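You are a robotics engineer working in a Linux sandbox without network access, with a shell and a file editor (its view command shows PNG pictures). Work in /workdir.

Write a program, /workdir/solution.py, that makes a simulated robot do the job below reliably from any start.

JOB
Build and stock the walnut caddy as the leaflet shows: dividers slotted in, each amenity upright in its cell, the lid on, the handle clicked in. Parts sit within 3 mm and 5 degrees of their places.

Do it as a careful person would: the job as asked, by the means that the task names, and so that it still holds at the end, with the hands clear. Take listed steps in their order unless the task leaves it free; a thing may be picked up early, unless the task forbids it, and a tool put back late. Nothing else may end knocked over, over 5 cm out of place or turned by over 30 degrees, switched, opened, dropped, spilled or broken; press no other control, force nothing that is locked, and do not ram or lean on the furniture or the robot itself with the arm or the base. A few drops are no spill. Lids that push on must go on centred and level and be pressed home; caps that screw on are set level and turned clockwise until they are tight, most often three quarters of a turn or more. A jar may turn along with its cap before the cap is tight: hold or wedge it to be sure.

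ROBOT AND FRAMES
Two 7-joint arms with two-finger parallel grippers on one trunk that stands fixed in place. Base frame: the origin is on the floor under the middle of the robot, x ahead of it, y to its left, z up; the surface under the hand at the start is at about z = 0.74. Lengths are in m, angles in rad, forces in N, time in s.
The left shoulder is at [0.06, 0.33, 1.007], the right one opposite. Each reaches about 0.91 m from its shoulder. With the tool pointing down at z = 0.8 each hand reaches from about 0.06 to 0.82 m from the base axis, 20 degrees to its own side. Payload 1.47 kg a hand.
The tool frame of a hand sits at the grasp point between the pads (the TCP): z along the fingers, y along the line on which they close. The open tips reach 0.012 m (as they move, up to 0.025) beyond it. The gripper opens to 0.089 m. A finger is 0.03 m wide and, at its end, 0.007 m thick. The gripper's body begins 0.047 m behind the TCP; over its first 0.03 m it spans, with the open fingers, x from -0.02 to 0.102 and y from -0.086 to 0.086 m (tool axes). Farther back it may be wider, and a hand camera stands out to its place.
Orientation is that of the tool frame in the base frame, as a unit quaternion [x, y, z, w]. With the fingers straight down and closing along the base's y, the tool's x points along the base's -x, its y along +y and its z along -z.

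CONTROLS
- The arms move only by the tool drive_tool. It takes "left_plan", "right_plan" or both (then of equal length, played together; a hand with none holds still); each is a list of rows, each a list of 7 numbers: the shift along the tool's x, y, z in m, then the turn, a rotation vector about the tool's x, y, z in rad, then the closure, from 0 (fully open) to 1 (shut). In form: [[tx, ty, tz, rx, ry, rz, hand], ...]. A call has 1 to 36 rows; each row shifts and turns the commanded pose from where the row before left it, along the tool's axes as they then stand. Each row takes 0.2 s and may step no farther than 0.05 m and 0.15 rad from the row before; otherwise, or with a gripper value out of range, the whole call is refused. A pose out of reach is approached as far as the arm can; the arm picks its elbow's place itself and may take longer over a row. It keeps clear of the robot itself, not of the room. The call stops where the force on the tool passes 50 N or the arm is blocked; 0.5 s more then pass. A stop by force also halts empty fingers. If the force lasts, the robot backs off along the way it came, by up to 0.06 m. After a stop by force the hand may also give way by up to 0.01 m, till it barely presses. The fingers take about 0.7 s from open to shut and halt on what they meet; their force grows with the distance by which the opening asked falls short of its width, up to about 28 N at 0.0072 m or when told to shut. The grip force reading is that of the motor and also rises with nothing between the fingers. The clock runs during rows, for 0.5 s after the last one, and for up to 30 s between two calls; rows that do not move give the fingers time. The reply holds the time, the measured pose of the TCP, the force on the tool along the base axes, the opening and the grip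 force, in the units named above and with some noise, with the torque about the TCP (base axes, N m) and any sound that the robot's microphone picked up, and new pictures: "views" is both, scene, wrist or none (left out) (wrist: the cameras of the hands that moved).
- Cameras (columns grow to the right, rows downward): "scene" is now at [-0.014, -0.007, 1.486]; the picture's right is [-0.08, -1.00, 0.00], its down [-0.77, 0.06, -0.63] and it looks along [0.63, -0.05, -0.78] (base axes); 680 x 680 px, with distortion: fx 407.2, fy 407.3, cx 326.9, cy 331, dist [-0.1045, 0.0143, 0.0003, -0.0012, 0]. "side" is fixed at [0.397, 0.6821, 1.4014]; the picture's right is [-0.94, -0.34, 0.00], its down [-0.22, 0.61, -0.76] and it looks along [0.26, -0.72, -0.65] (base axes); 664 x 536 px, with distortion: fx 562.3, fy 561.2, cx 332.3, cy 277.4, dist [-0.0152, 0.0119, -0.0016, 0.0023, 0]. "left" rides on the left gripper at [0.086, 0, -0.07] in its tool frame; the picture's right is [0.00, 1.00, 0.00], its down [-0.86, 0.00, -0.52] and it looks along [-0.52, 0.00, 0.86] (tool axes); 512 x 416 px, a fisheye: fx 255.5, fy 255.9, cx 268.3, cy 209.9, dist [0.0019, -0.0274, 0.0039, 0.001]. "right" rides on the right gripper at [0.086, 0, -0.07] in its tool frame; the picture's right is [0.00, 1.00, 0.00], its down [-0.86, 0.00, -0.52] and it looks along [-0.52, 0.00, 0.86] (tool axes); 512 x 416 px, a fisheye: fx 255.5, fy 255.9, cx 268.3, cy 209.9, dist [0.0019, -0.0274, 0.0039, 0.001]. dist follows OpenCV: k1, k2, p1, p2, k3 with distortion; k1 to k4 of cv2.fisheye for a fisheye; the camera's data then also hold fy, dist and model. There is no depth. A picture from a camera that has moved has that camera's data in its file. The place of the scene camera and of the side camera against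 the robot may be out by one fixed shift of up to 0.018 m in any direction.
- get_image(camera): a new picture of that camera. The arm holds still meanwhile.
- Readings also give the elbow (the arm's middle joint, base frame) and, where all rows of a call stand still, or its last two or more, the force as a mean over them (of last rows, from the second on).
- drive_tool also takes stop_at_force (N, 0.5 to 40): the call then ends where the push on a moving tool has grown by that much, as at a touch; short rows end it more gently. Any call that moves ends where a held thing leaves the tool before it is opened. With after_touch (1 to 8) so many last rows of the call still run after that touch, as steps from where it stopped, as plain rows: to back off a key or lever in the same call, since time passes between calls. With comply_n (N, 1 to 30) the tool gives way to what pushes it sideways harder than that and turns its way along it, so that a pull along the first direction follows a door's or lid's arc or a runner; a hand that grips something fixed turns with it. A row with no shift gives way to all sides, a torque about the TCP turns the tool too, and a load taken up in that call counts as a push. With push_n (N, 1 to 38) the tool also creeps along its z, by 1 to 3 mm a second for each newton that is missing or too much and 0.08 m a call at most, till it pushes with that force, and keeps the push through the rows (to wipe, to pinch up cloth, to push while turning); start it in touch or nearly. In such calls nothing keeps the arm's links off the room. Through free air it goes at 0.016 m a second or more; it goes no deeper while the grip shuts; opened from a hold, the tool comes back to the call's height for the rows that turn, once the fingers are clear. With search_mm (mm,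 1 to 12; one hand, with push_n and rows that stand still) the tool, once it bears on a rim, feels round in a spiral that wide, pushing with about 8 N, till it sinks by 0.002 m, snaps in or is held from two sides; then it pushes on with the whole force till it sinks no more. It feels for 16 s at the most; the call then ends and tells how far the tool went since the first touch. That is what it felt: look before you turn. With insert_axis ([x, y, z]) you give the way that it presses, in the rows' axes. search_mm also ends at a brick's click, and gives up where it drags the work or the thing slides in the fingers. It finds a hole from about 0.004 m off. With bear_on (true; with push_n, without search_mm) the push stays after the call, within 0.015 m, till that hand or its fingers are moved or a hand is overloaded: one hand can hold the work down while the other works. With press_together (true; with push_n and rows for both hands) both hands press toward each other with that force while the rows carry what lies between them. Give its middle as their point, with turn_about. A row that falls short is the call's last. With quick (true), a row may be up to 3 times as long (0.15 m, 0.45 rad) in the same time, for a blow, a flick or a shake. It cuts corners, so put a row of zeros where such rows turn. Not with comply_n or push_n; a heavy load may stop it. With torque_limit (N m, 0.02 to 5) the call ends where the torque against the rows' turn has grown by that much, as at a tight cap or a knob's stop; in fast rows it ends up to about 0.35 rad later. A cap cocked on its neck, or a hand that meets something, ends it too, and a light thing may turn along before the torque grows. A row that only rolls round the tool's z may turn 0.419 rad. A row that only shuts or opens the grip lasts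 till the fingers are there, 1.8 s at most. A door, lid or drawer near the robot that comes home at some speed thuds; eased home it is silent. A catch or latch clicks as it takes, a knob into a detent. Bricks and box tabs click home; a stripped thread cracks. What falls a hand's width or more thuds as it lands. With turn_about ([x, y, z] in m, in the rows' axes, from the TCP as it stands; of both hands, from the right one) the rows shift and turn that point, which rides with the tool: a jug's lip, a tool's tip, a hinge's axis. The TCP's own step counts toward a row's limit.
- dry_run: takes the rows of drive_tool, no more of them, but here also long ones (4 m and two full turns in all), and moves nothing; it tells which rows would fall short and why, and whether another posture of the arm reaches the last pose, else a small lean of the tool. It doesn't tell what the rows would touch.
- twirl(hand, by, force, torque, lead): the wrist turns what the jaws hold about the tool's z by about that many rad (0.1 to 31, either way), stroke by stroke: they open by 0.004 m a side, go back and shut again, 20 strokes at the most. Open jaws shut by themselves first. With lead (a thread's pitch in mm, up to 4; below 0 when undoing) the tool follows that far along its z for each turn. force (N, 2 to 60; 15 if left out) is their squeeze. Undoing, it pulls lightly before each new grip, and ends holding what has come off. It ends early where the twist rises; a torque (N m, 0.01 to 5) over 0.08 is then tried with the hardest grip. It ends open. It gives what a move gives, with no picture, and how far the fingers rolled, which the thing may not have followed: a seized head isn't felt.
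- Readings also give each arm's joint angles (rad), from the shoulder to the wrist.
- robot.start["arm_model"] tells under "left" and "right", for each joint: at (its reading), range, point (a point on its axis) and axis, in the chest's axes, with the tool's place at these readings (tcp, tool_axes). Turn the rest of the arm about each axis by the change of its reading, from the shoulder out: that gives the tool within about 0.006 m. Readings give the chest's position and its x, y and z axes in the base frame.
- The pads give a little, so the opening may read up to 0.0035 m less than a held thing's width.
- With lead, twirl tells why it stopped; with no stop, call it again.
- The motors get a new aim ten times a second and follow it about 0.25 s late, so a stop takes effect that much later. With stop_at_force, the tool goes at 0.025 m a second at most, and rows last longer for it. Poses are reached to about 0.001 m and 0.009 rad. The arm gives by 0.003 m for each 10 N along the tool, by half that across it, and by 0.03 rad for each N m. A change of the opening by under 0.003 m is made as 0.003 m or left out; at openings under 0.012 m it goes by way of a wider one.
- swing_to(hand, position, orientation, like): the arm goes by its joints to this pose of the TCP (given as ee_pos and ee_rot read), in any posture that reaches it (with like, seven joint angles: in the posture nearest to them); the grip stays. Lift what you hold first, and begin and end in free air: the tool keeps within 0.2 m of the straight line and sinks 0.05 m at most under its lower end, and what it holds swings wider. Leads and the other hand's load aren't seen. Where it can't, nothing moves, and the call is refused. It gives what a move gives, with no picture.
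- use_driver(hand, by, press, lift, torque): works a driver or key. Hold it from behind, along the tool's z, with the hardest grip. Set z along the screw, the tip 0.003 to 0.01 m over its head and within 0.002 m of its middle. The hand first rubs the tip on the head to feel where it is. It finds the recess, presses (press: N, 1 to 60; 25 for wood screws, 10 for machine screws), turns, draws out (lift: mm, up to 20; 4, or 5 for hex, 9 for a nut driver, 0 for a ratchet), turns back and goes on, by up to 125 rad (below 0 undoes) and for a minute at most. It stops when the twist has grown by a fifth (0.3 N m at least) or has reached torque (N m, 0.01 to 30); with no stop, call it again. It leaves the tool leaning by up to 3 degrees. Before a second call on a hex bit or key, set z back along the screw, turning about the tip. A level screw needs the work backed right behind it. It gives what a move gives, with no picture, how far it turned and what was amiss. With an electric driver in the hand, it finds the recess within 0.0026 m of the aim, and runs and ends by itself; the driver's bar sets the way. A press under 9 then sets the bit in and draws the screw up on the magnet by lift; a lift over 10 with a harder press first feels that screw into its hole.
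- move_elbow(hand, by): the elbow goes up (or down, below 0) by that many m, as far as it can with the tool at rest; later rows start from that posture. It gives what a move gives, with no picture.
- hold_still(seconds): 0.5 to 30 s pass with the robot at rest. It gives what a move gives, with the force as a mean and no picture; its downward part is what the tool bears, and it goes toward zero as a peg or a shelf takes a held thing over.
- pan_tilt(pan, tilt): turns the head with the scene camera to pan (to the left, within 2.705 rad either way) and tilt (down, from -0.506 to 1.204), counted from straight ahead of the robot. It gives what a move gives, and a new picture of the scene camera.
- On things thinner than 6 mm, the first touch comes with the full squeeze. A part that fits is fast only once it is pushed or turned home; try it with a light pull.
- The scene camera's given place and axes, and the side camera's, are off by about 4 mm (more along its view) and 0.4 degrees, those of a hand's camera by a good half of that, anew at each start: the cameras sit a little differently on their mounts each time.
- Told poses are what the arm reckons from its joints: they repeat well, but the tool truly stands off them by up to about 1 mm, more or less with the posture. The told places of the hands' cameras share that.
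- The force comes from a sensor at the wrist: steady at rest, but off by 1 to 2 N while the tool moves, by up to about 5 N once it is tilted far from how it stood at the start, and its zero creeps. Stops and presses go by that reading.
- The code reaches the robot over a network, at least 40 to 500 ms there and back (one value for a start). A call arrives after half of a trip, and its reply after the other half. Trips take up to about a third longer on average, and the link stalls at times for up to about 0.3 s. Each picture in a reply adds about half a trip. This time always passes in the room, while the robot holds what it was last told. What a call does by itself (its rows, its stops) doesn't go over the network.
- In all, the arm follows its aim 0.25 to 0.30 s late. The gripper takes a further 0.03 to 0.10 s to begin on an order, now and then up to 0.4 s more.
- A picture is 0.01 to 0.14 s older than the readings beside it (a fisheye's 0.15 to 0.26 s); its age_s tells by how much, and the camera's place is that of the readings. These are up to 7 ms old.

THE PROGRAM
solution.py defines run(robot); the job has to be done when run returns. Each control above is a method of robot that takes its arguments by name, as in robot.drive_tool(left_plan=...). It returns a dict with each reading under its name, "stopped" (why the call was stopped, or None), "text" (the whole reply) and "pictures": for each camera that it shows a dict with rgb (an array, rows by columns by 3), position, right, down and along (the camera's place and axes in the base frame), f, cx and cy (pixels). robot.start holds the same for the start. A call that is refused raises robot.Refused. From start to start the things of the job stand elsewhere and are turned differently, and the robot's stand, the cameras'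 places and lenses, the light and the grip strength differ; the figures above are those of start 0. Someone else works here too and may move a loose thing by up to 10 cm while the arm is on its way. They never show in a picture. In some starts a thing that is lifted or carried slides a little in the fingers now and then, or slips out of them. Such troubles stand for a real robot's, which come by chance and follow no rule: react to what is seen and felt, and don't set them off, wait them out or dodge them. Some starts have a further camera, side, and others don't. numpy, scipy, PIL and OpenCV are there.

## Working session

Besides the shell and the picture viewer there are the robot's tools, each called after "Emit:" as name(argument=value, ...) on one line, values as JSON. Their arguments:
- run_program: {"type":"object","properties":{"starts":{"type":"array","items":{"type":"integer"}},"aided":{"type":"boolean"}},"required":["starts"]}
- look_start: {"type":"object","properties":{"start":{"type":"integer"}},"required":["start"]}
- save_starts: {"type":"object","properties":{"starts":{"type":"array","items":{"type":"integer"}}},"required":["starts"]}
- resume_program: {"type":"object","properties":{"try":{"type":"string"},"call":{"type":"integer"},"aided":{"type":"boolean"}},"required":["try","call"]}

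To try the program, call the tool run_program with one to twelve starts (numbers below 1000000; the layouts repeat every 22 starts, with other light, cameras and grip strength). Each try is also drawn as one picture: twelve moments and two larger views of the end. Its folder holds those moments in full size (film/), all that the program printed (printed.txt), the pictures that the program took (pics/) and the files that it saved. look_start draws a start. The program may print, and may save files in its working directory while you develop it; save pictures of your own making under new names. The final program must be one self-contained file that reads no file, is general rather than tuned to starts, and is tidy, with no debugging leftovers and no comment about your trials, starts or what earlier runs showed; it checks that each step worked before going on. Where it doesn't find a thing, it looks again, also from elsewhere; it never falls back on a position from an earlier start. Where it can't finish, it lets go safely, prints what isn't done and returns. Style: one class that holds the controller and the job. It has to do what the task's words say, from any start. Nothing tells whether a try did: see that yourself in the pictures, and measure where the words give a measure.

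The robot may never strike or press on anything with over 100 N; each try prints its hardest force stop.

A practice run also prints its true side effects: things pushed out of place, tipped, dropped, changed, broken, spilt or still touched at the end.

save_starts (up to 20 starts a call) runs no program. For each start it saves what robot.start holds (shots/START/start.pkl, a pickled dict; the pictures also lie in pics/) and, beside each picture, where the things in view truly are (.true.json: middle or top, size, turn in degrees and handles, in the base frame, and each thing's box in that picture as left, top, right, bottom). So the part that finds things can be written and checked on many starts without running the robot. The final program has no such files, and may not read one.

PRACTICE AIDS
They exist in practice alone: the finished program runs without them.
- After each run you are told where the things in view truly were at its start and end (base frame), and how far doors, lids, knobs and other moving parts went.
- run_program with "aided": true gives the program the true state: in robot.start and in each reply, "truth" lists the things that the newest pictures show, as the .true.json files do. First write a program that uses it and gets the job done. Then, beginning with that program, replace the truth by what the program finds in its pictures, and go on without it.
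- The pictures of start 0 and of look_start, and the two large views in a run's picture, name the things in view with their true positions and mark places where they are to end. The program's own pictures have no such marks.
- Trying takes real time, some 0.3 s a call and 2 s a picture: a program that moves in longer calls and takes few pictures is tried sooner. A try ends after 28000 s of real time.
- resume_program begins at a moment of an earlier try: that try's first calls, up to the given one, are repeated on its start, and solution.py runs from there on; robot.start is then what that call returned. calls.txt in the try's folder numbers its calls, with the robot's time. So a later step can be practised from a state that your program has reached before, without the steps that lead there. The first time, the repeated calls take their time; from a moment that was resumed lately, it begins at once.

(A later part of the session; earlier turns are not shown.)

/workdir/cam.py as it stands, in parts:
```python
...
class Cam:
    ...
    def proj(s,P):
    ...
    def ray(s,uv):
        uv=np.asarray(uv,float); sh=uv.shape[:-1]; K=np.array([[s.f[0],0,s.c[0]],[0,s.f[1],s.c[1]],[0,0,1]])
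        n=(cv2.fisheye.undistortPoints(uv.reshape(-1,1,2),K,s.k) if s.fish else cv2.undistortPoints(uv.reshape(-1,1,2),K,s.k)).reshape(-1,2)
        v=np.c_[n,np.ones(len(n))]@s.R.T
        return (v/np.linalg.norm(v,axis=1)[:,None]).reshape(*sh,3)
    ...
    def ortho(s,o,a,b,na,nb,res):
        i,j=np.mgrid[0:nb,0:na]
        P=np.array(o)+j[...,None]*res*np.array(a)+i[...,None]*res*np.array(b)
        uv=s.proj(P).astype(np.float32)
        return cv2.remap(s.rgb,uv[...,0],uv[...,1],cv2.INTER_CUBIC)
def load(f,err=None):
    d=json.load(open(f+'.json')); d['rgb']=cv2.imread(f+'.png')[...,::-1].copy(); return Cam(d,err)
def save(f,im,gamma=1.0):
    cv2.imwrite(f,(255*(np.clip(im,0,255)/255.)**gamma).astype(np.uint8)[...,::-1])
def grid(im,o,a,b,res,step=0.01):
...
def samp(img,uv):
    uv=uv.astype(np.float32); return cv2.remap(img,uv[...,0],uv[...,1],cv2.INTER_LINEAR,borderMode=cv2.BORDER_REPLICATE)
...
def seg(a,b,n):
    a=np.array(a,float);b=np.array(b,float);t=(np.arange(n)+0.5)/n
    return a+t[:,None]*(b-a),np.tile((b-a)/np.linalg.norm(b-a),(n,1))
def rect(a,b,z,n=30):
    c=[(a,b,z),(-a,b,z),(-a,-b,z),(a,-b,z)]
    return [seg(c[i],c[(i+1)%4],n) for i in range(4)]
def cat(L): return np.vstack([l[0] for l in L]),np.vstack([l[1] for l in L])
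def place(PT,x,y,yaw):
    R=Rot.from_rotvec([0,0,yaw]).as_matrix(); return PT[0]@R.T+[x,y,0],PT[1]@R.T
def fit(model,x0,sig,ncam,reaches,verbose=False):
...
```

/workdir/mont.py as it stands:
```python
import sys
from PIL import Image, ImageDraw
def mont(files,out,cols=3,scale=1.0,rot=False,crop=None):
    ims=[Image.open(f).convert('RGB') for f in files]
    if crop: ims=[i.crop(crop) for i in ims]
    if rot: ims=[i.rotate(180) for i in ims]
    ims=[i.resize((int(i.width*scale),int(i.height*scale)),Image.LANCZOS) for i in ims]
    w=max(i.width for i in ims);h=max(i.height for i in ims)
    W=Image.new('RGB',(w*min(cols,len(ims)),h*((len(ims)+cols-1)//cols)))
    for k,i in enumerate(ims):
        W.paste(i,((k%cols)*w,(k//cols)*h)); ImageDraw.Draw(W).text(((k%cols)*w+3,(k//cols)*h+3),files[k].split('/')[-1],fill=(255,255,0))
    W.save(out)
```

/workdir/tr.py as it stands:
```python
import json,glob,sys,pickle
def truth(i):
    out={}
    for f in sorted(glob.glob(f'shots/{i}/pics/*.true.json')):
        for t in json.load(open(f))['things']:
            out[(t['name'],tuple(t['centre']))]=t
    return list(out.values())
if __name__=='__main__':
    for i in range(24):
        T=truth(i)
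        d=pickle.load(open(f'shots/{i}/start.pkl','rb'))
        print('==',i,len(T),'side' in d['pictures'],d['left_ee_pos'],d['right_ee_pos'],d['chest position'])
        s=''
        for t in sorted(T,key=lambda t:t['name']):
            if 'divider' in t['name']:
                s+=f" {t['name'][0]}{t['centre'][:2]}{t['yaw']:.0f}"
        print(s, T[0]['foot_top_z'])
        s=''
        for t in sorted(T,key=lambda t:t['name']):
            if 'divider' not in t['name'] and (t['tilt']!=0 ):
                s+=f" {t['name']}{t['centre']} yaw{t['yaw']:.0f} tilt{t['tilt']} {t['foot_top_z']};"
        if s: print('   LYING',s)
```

View /workdir/v/a.png

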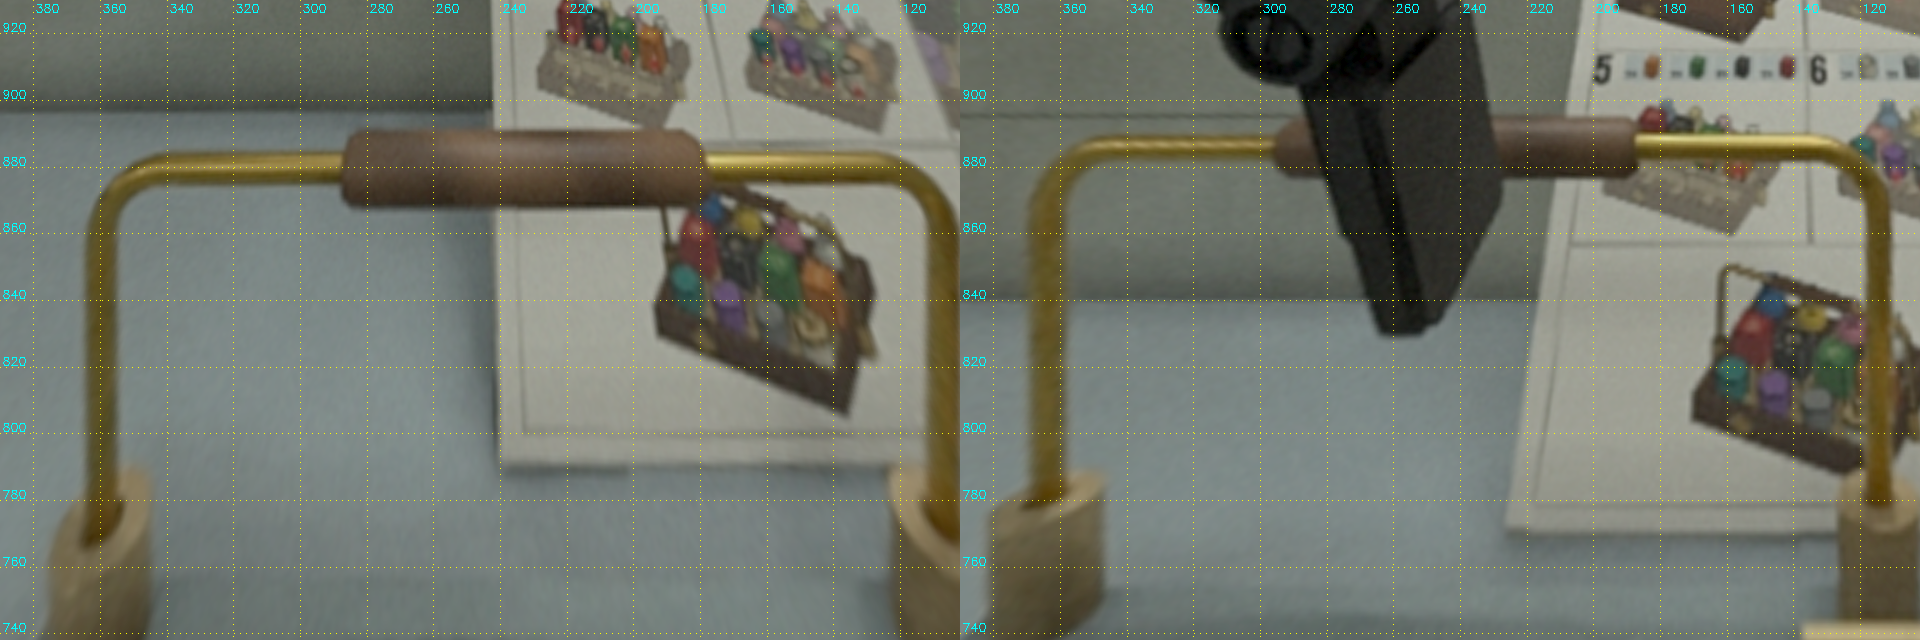

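```bash
cd /workdir && cat >> cam.py <<'E'
def rod(c,a,b,r,n):
    P,T=seg(a,b,n); N=np.cross(T,P-c.p); N/=np.linalg.norm(N,axis=1)[:,None]
    return np.r_[P+r*N,P-r*N],np.r_[T,T]
def tri(obs):
    A=np.zeros((3,3));b=np.zeros(3)
    for c,uv in obs:
        v=c.ray(np.array([uv],float))[0];M=np.eye(3)-np.outer(v,v);A+=M;b+=M@c.p
    return np.linalg.solve(A,b)
E
cat > t.py <<'E'
from cam import *
np.set_printoptions(precision=2,suppress=True,linewidth=200)
d='runs/007_start0/pics/'
e=np.load('v/el.npy')
cams=[load(d+f'{i:03d}_left',e) for i in (35,36,37,39,40)]
def model(x,i):
    c=cams[i];a,z,r,g=x[3:7]
    L=[rod(c,(0,s*a,0.79),(0,s*a,z-0.03),r,15) for s in(-1,1)]+[rod(c,(0,s*0.055,z),(0,s*0.095,z),r,10) for s in(-1,1)]+[rod(c,(0,-0.045,z),(0,0.045,z),g,20)]
    R=Rot.from_rotvec([0,0,x[2]]).as_matrix()
    def w(p): return R@p+[x[0],x[1],0]
    L=[rod(c,w((0,s*a,0.79)),w((0,s*a,z-0.03)),r,15) for s in(-1,1)]+[rod(c,w((0,s*0.055,z)),w((0,s*0.095,z)),r,10) for s in(-1,1)]+[rod(c,w((0,-0.045,z)),w((0,0.045,z)),g,20)]
    return (c,*cat(L))
x,s=fit(model,[0.756,0.235,0,0.118,0.89,0.0035,0.008],[0.01]*7,len(cams),[6,6,4,3,2,2],True)
print(x*1000);print(s*1000)
ims=[]
for n in('036','039'):
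    c=load(d+n+'_left',e)
    o=(x[0],0.39,0.93);a=(0,-1,0);b=(0,0,-1)
    ims.append(grid(c.ortho(o,a,b,960,640,0.0003),o,a,b,0.0003,0.02))
# lid
c1=load(d+'028_left',e);c2=load(d+'029_left',e)
top=tri([(c1,((987-640)/1.25,(819-520)/1.25)),(c2,((1625-1280)/1.25,(835-520)/1.25))]);print('knob top',top*1000)
o=(top[0],top[1]+0.03,0.785)
A=grid(c2.ortho(o,(0,-1,0),(0,0,-1),640,560,0.0001),o,(0,-1,0),(0,0,-1),0.0001,0.005)
o=(top[0]+0.03,top[1]+0.03,0.749)
B=grid(load(d+'030_left',e).ortho(o,(0,-1,0),(-1,0,0),640,560,0.0001),o,(0,-1,0),(-1,0,0),0.0001,0.005)
C=grid(c1.ortho(o,(0,-1,0),(-1,0,0),640,560,0.0001),o,(0,-1,0),(-1,0,0),0.0001,0.005)
save('v/a.png',np.vstack([np.hstack(ims),np.hstack([A,B,C])]),0.7)
c=load(d+'004_scene')
o=(1.2,1.0,0.74);a=(0,-1,0);b=(-1,0,0)
save('v/b.png',grid(c.ortho(o,a,b,1000,560,0.002),o,a,b,0.002,0.1),0.7)
E
python3 t.py
```

```text
med [0.2, 0.21, 0.36, 0.55, 0.23]
[754.86 234.24   2.9  118.31 887.8    3.66   8.79]
[0.21 0.17 1.98 0.17 0.14 0.07 0.08]
knob top [394.75 274.15 765.66]
```

View /workdir/v/a.png

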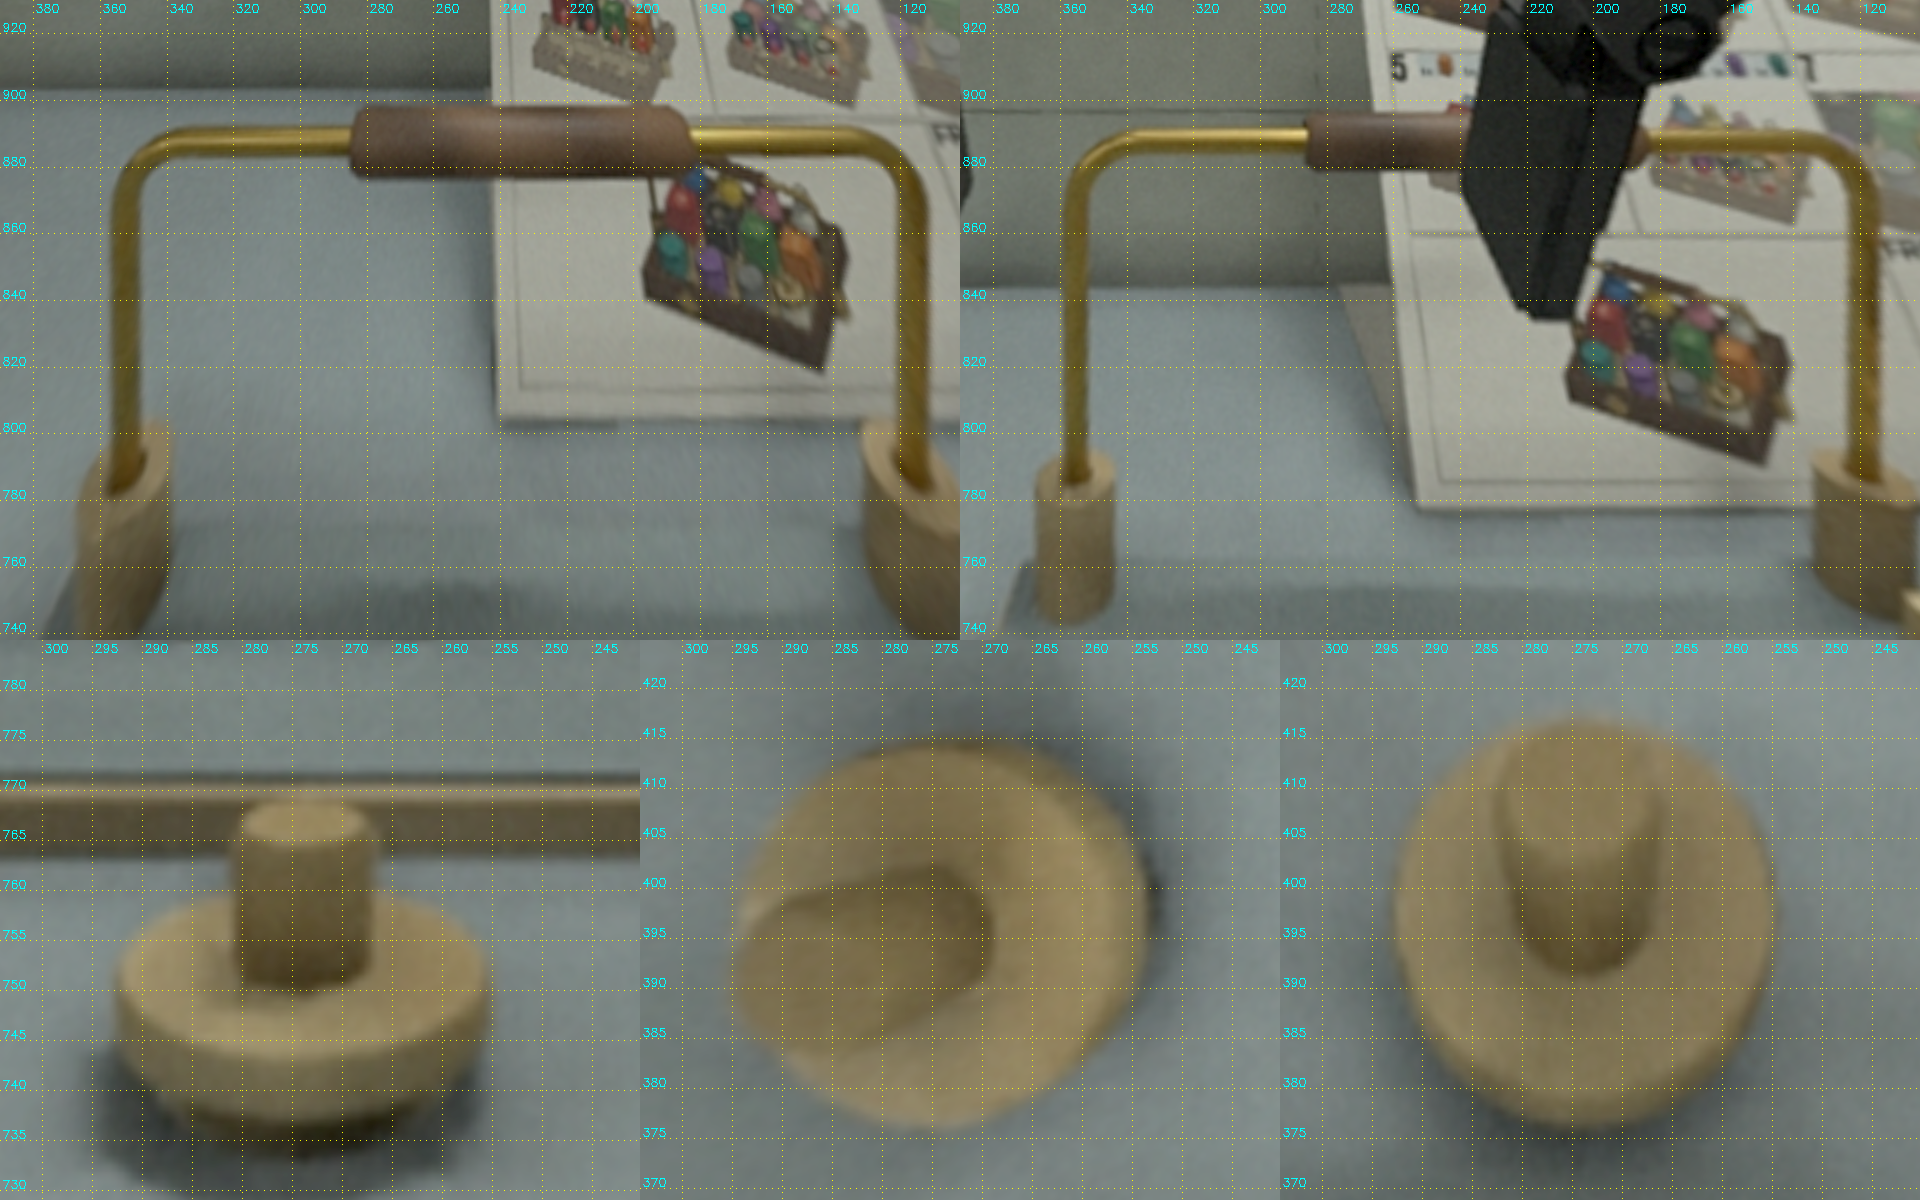

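View /workdir/v/b.png

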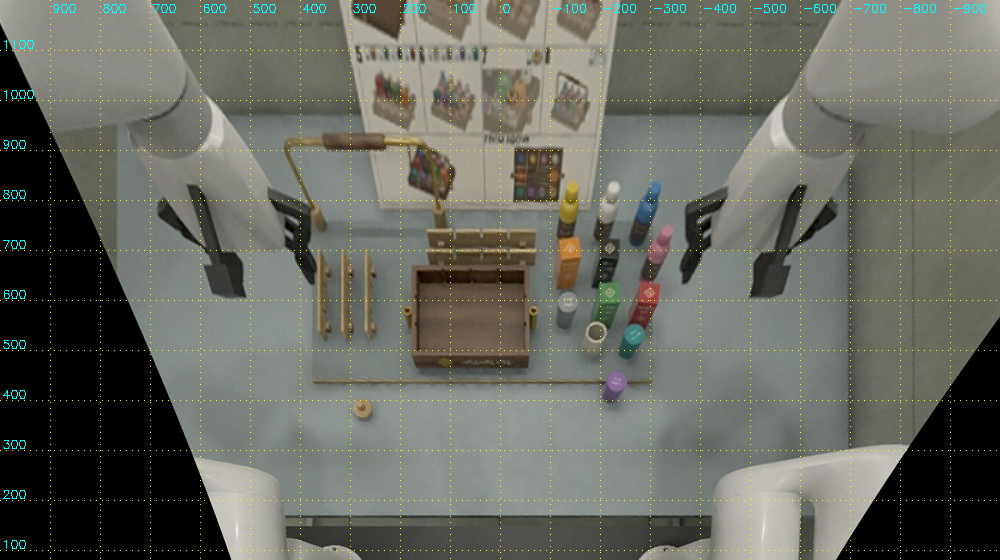

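```bash
cd /workdir && cat > t.py <<'E'
from cam import *
ims=[]
for i in (4,14,1,5,17,19):
    c=load(f'shots/{i}/pics/000_scene')
    o=(1.1,0.7,0.74);a=(0,-1,0);b=(-1,0,0)
    ims.append(grid(c.ortho(o,a,b,640,400,0.0025),o,a,b,0.0025,0.1))
save('v/b.png',np.vstack([np.hstack(ims[:3]),np.hstack(ims[3:])]),0.7)
# tray pose in all the layouts, from the scene picture
from tr import truth
for i in range(22):
    T=truth(i);l=min([t for t in T if t['name']=='long divider'],key=lambda t:t['centre'][0])['centre']
    dx,dy=l[0]-0.68,l[1]-0.035
    best=None
    cams=[load(f'shots/{i}/pics/000_'+n) for n in('left','right')]
    def model(x,k): return (cams[k],*place(cat(rect(0.085,0.111,0.792)+rect(0.076,0.102,0.792)),*x))
    for ix in np.arange(-0.03,0.031,0.003):
      for iy in np.arange(-0.03,0.031,0.003):
        s=0
        for k in range(2):
            c=cams[k]
            if not hasattr(c,'br'):
                f=c.rgb.astype(np.float32)+5;c.br=np.clip((np.log(f[...,0]/f[...,1])-0.05)*8,-1,1)
            s+=samp(c.br,c.proj(place(cat(rect(0.081,0.107,0.792)),0.558+dx+ix,0.035+dy+iy,0)[0])[None]).sum()-samp(c.br,c.proj(place(cat(rect(0.089,0.115,0.792)),0.558+dx+ix,0.035+dy+iy,0)[0])[None]).sum()
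        if best is None or s>best[0]: best=(s,0.558+dx+ix,0.035+dy+iy)
    x,s=fit(model,[best[1],best[2],0],[0.02,0.02,0.1],2,[4,4,3,2,2])
    print(i,round(dx,2),round(dy,2),np.round((x-[dx,dy,0])*1000,1),end=' | ')
E
python3 t.py
```

```text
0 0.0 0.0 [547.1  54.7 -10.5] | 1 0.0 -0.1 [556.3  56.4   1.7] | 2 0.0 0.05 [550.1  56.1  -2.5] | 3 0.0 0.0 [ 5.551e+02  5.410e+01 -5.000e-01] | 4 0.0 0.1 [558.9  54.5   4.2] | 5 0.0 0.0 [532.   56.9  -3. ] | 6 0.0 -0.1 [541.4  55.6  -4.2] | 7 0.0 0.05 [549.5  49.6   1.5] | 8 0.0 -0.05 [547.8  57.3  -2.1] | 9 0.0 0.0 [547.1  56.2   3.7] | 10 0.0 0.0 [539.7  54.3   6.5] | 11 0.0 -0.1 [546.8  53.5   1.2] | 12 0.0 0.0 [545.1  59.6  -6. ] | 13 0.0 0.0 [552.   51.2  -2.4] | 14 0.05 0.1 [547.5  54.1   0.8] | 15 0.05 0.05 [535.4  56.5  -2.9] | 16 0.0 0.0 [547.5  54.2  -3.6] | 17 0.0 0.0 [547.1  54.1  -3.8] | 18 0.0 0.0 [549.9  55.3   1.9] | 19 0.0 0.05 [545.1  55.9  -5.2] | 20 0.0 -0.05 [5.57e+02 5.34e+01 3.00e-01] | 21 0.0 0.05 [555.3  57.5   1.9] | 
```

View /workdir/v/b.png

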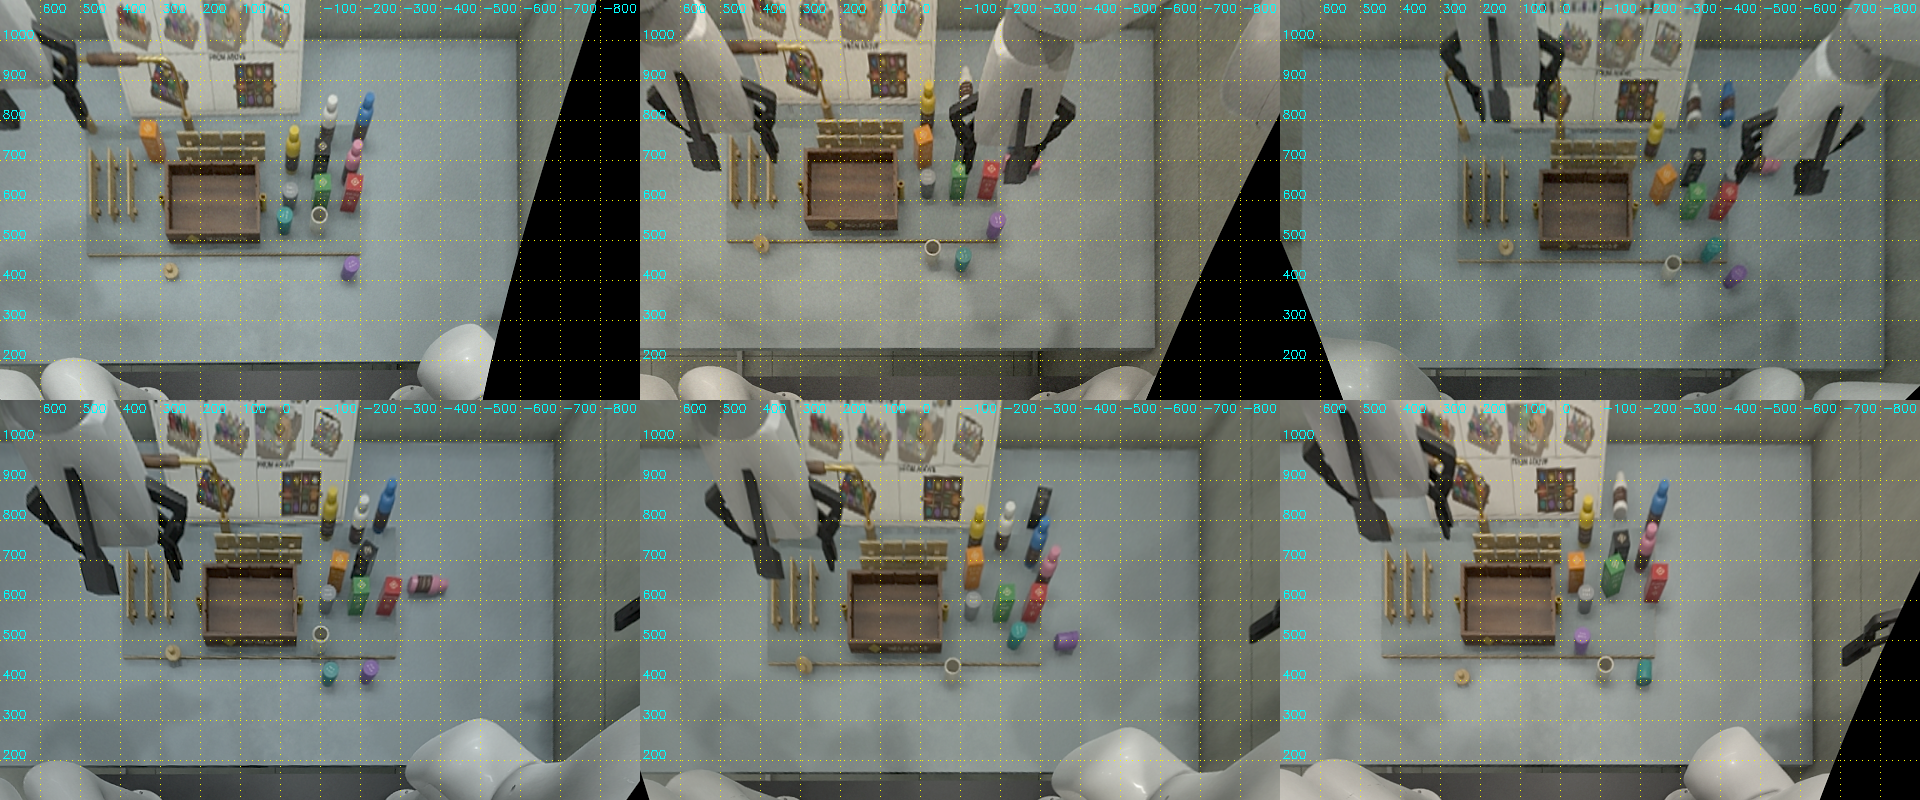

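```bash
cd /workdir && cat > t.py <<'E'
from cam import *
np.set_printoptions(precision=1,suppress=True,linewidth=200)
d='runs/007_start0/pics/'
e=np.load('v/x.npy')[8:14]
ims=[]
def side(c,p,h=0.11):
    v=np.array(p)-c.p;v[2]=0;v/=np.linalg.norm(v);a=np.cross(v,[0,0,1.])
    o=np.array([p[0],p[1],0.752+h-0.015])-a*0.03
    im=c.ortho(o,a,(0,0,-1),380,int(h/0.00016),0.00016)
    im=im.copy()
    for k in range(-2,3): im[::5,int((0.03+k*0.01)/0.00016)]=(255,255,0)
    for k in range(0,10): im[int((h-0.015-k*0.01)/0.00016),::5]=(255,255,0)
    return im
c=load('runs/004_start0/pics/010_right',e)
ims.append(side(load(d+'021_right',e),(0.731,-0.128,0)))
ims.append(side(load(d+'022_right',e),(0.731,-0.2,0)))
ims.append(side(load(d+'022_right',e),(0.655,-0.293,0)))
ims.append(side(load(d+'010_right',e),(0.569,-0.128,0)))
ims.append(side(load(d+'010_right',e),(0.65,-0.128,0)))
save('v/a.png',np.hstack(ims),0.7)
import glob
for f in sorted(glob.glob(d+'*_right.png'))[:15]:
    im=cv2.imread(f)[...,::-1].reshape(-1,3).astype(float)+1
    m=(im[:,0]/im[:,1]<0.93)&(im[:,2]/im[:,1]>0.97)&(im[:,1]>50)&(im[:,2]/im[:,1]<1.12)
    print(f[-13:-10],np.median(im[m],0),round(m.mean(),2),end=' | ')
E
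python3 t.py; python3 -c "
from mont import mont
d='runs/007_start0/pics/'
mont([d+n+'.png' for n in ('022_right','023_right')],'v/b.png',2,1.9)
"
```

```text
000 [ 97. 107. 106.] 0.49 | 005 [84. 93. 93.] 0.47 | 006 [77. 86. 85.] 0.26 | 007 [78. 86. 85.] 0.17 | 009 [82. 91. 90.] 0.25 | 010 [ 93. 103. 102.] 0.16 | 012 [83. 91. 90.] 0.33 | 013 [79. 88. 87.] 0.21 | 015 [77. 85. 85.] 0.19 | 016 [ 91. 100.  99.] 0.45 | 018 [78. 86. 85.] 0.2 | 019 [81. 90. 89.] 0.31 | 021 [68. 76. 75.] 0.18 | 022 [84. 93. 92.] 0.44 | 023 [82. 91. 90.] 0.36 | 
```

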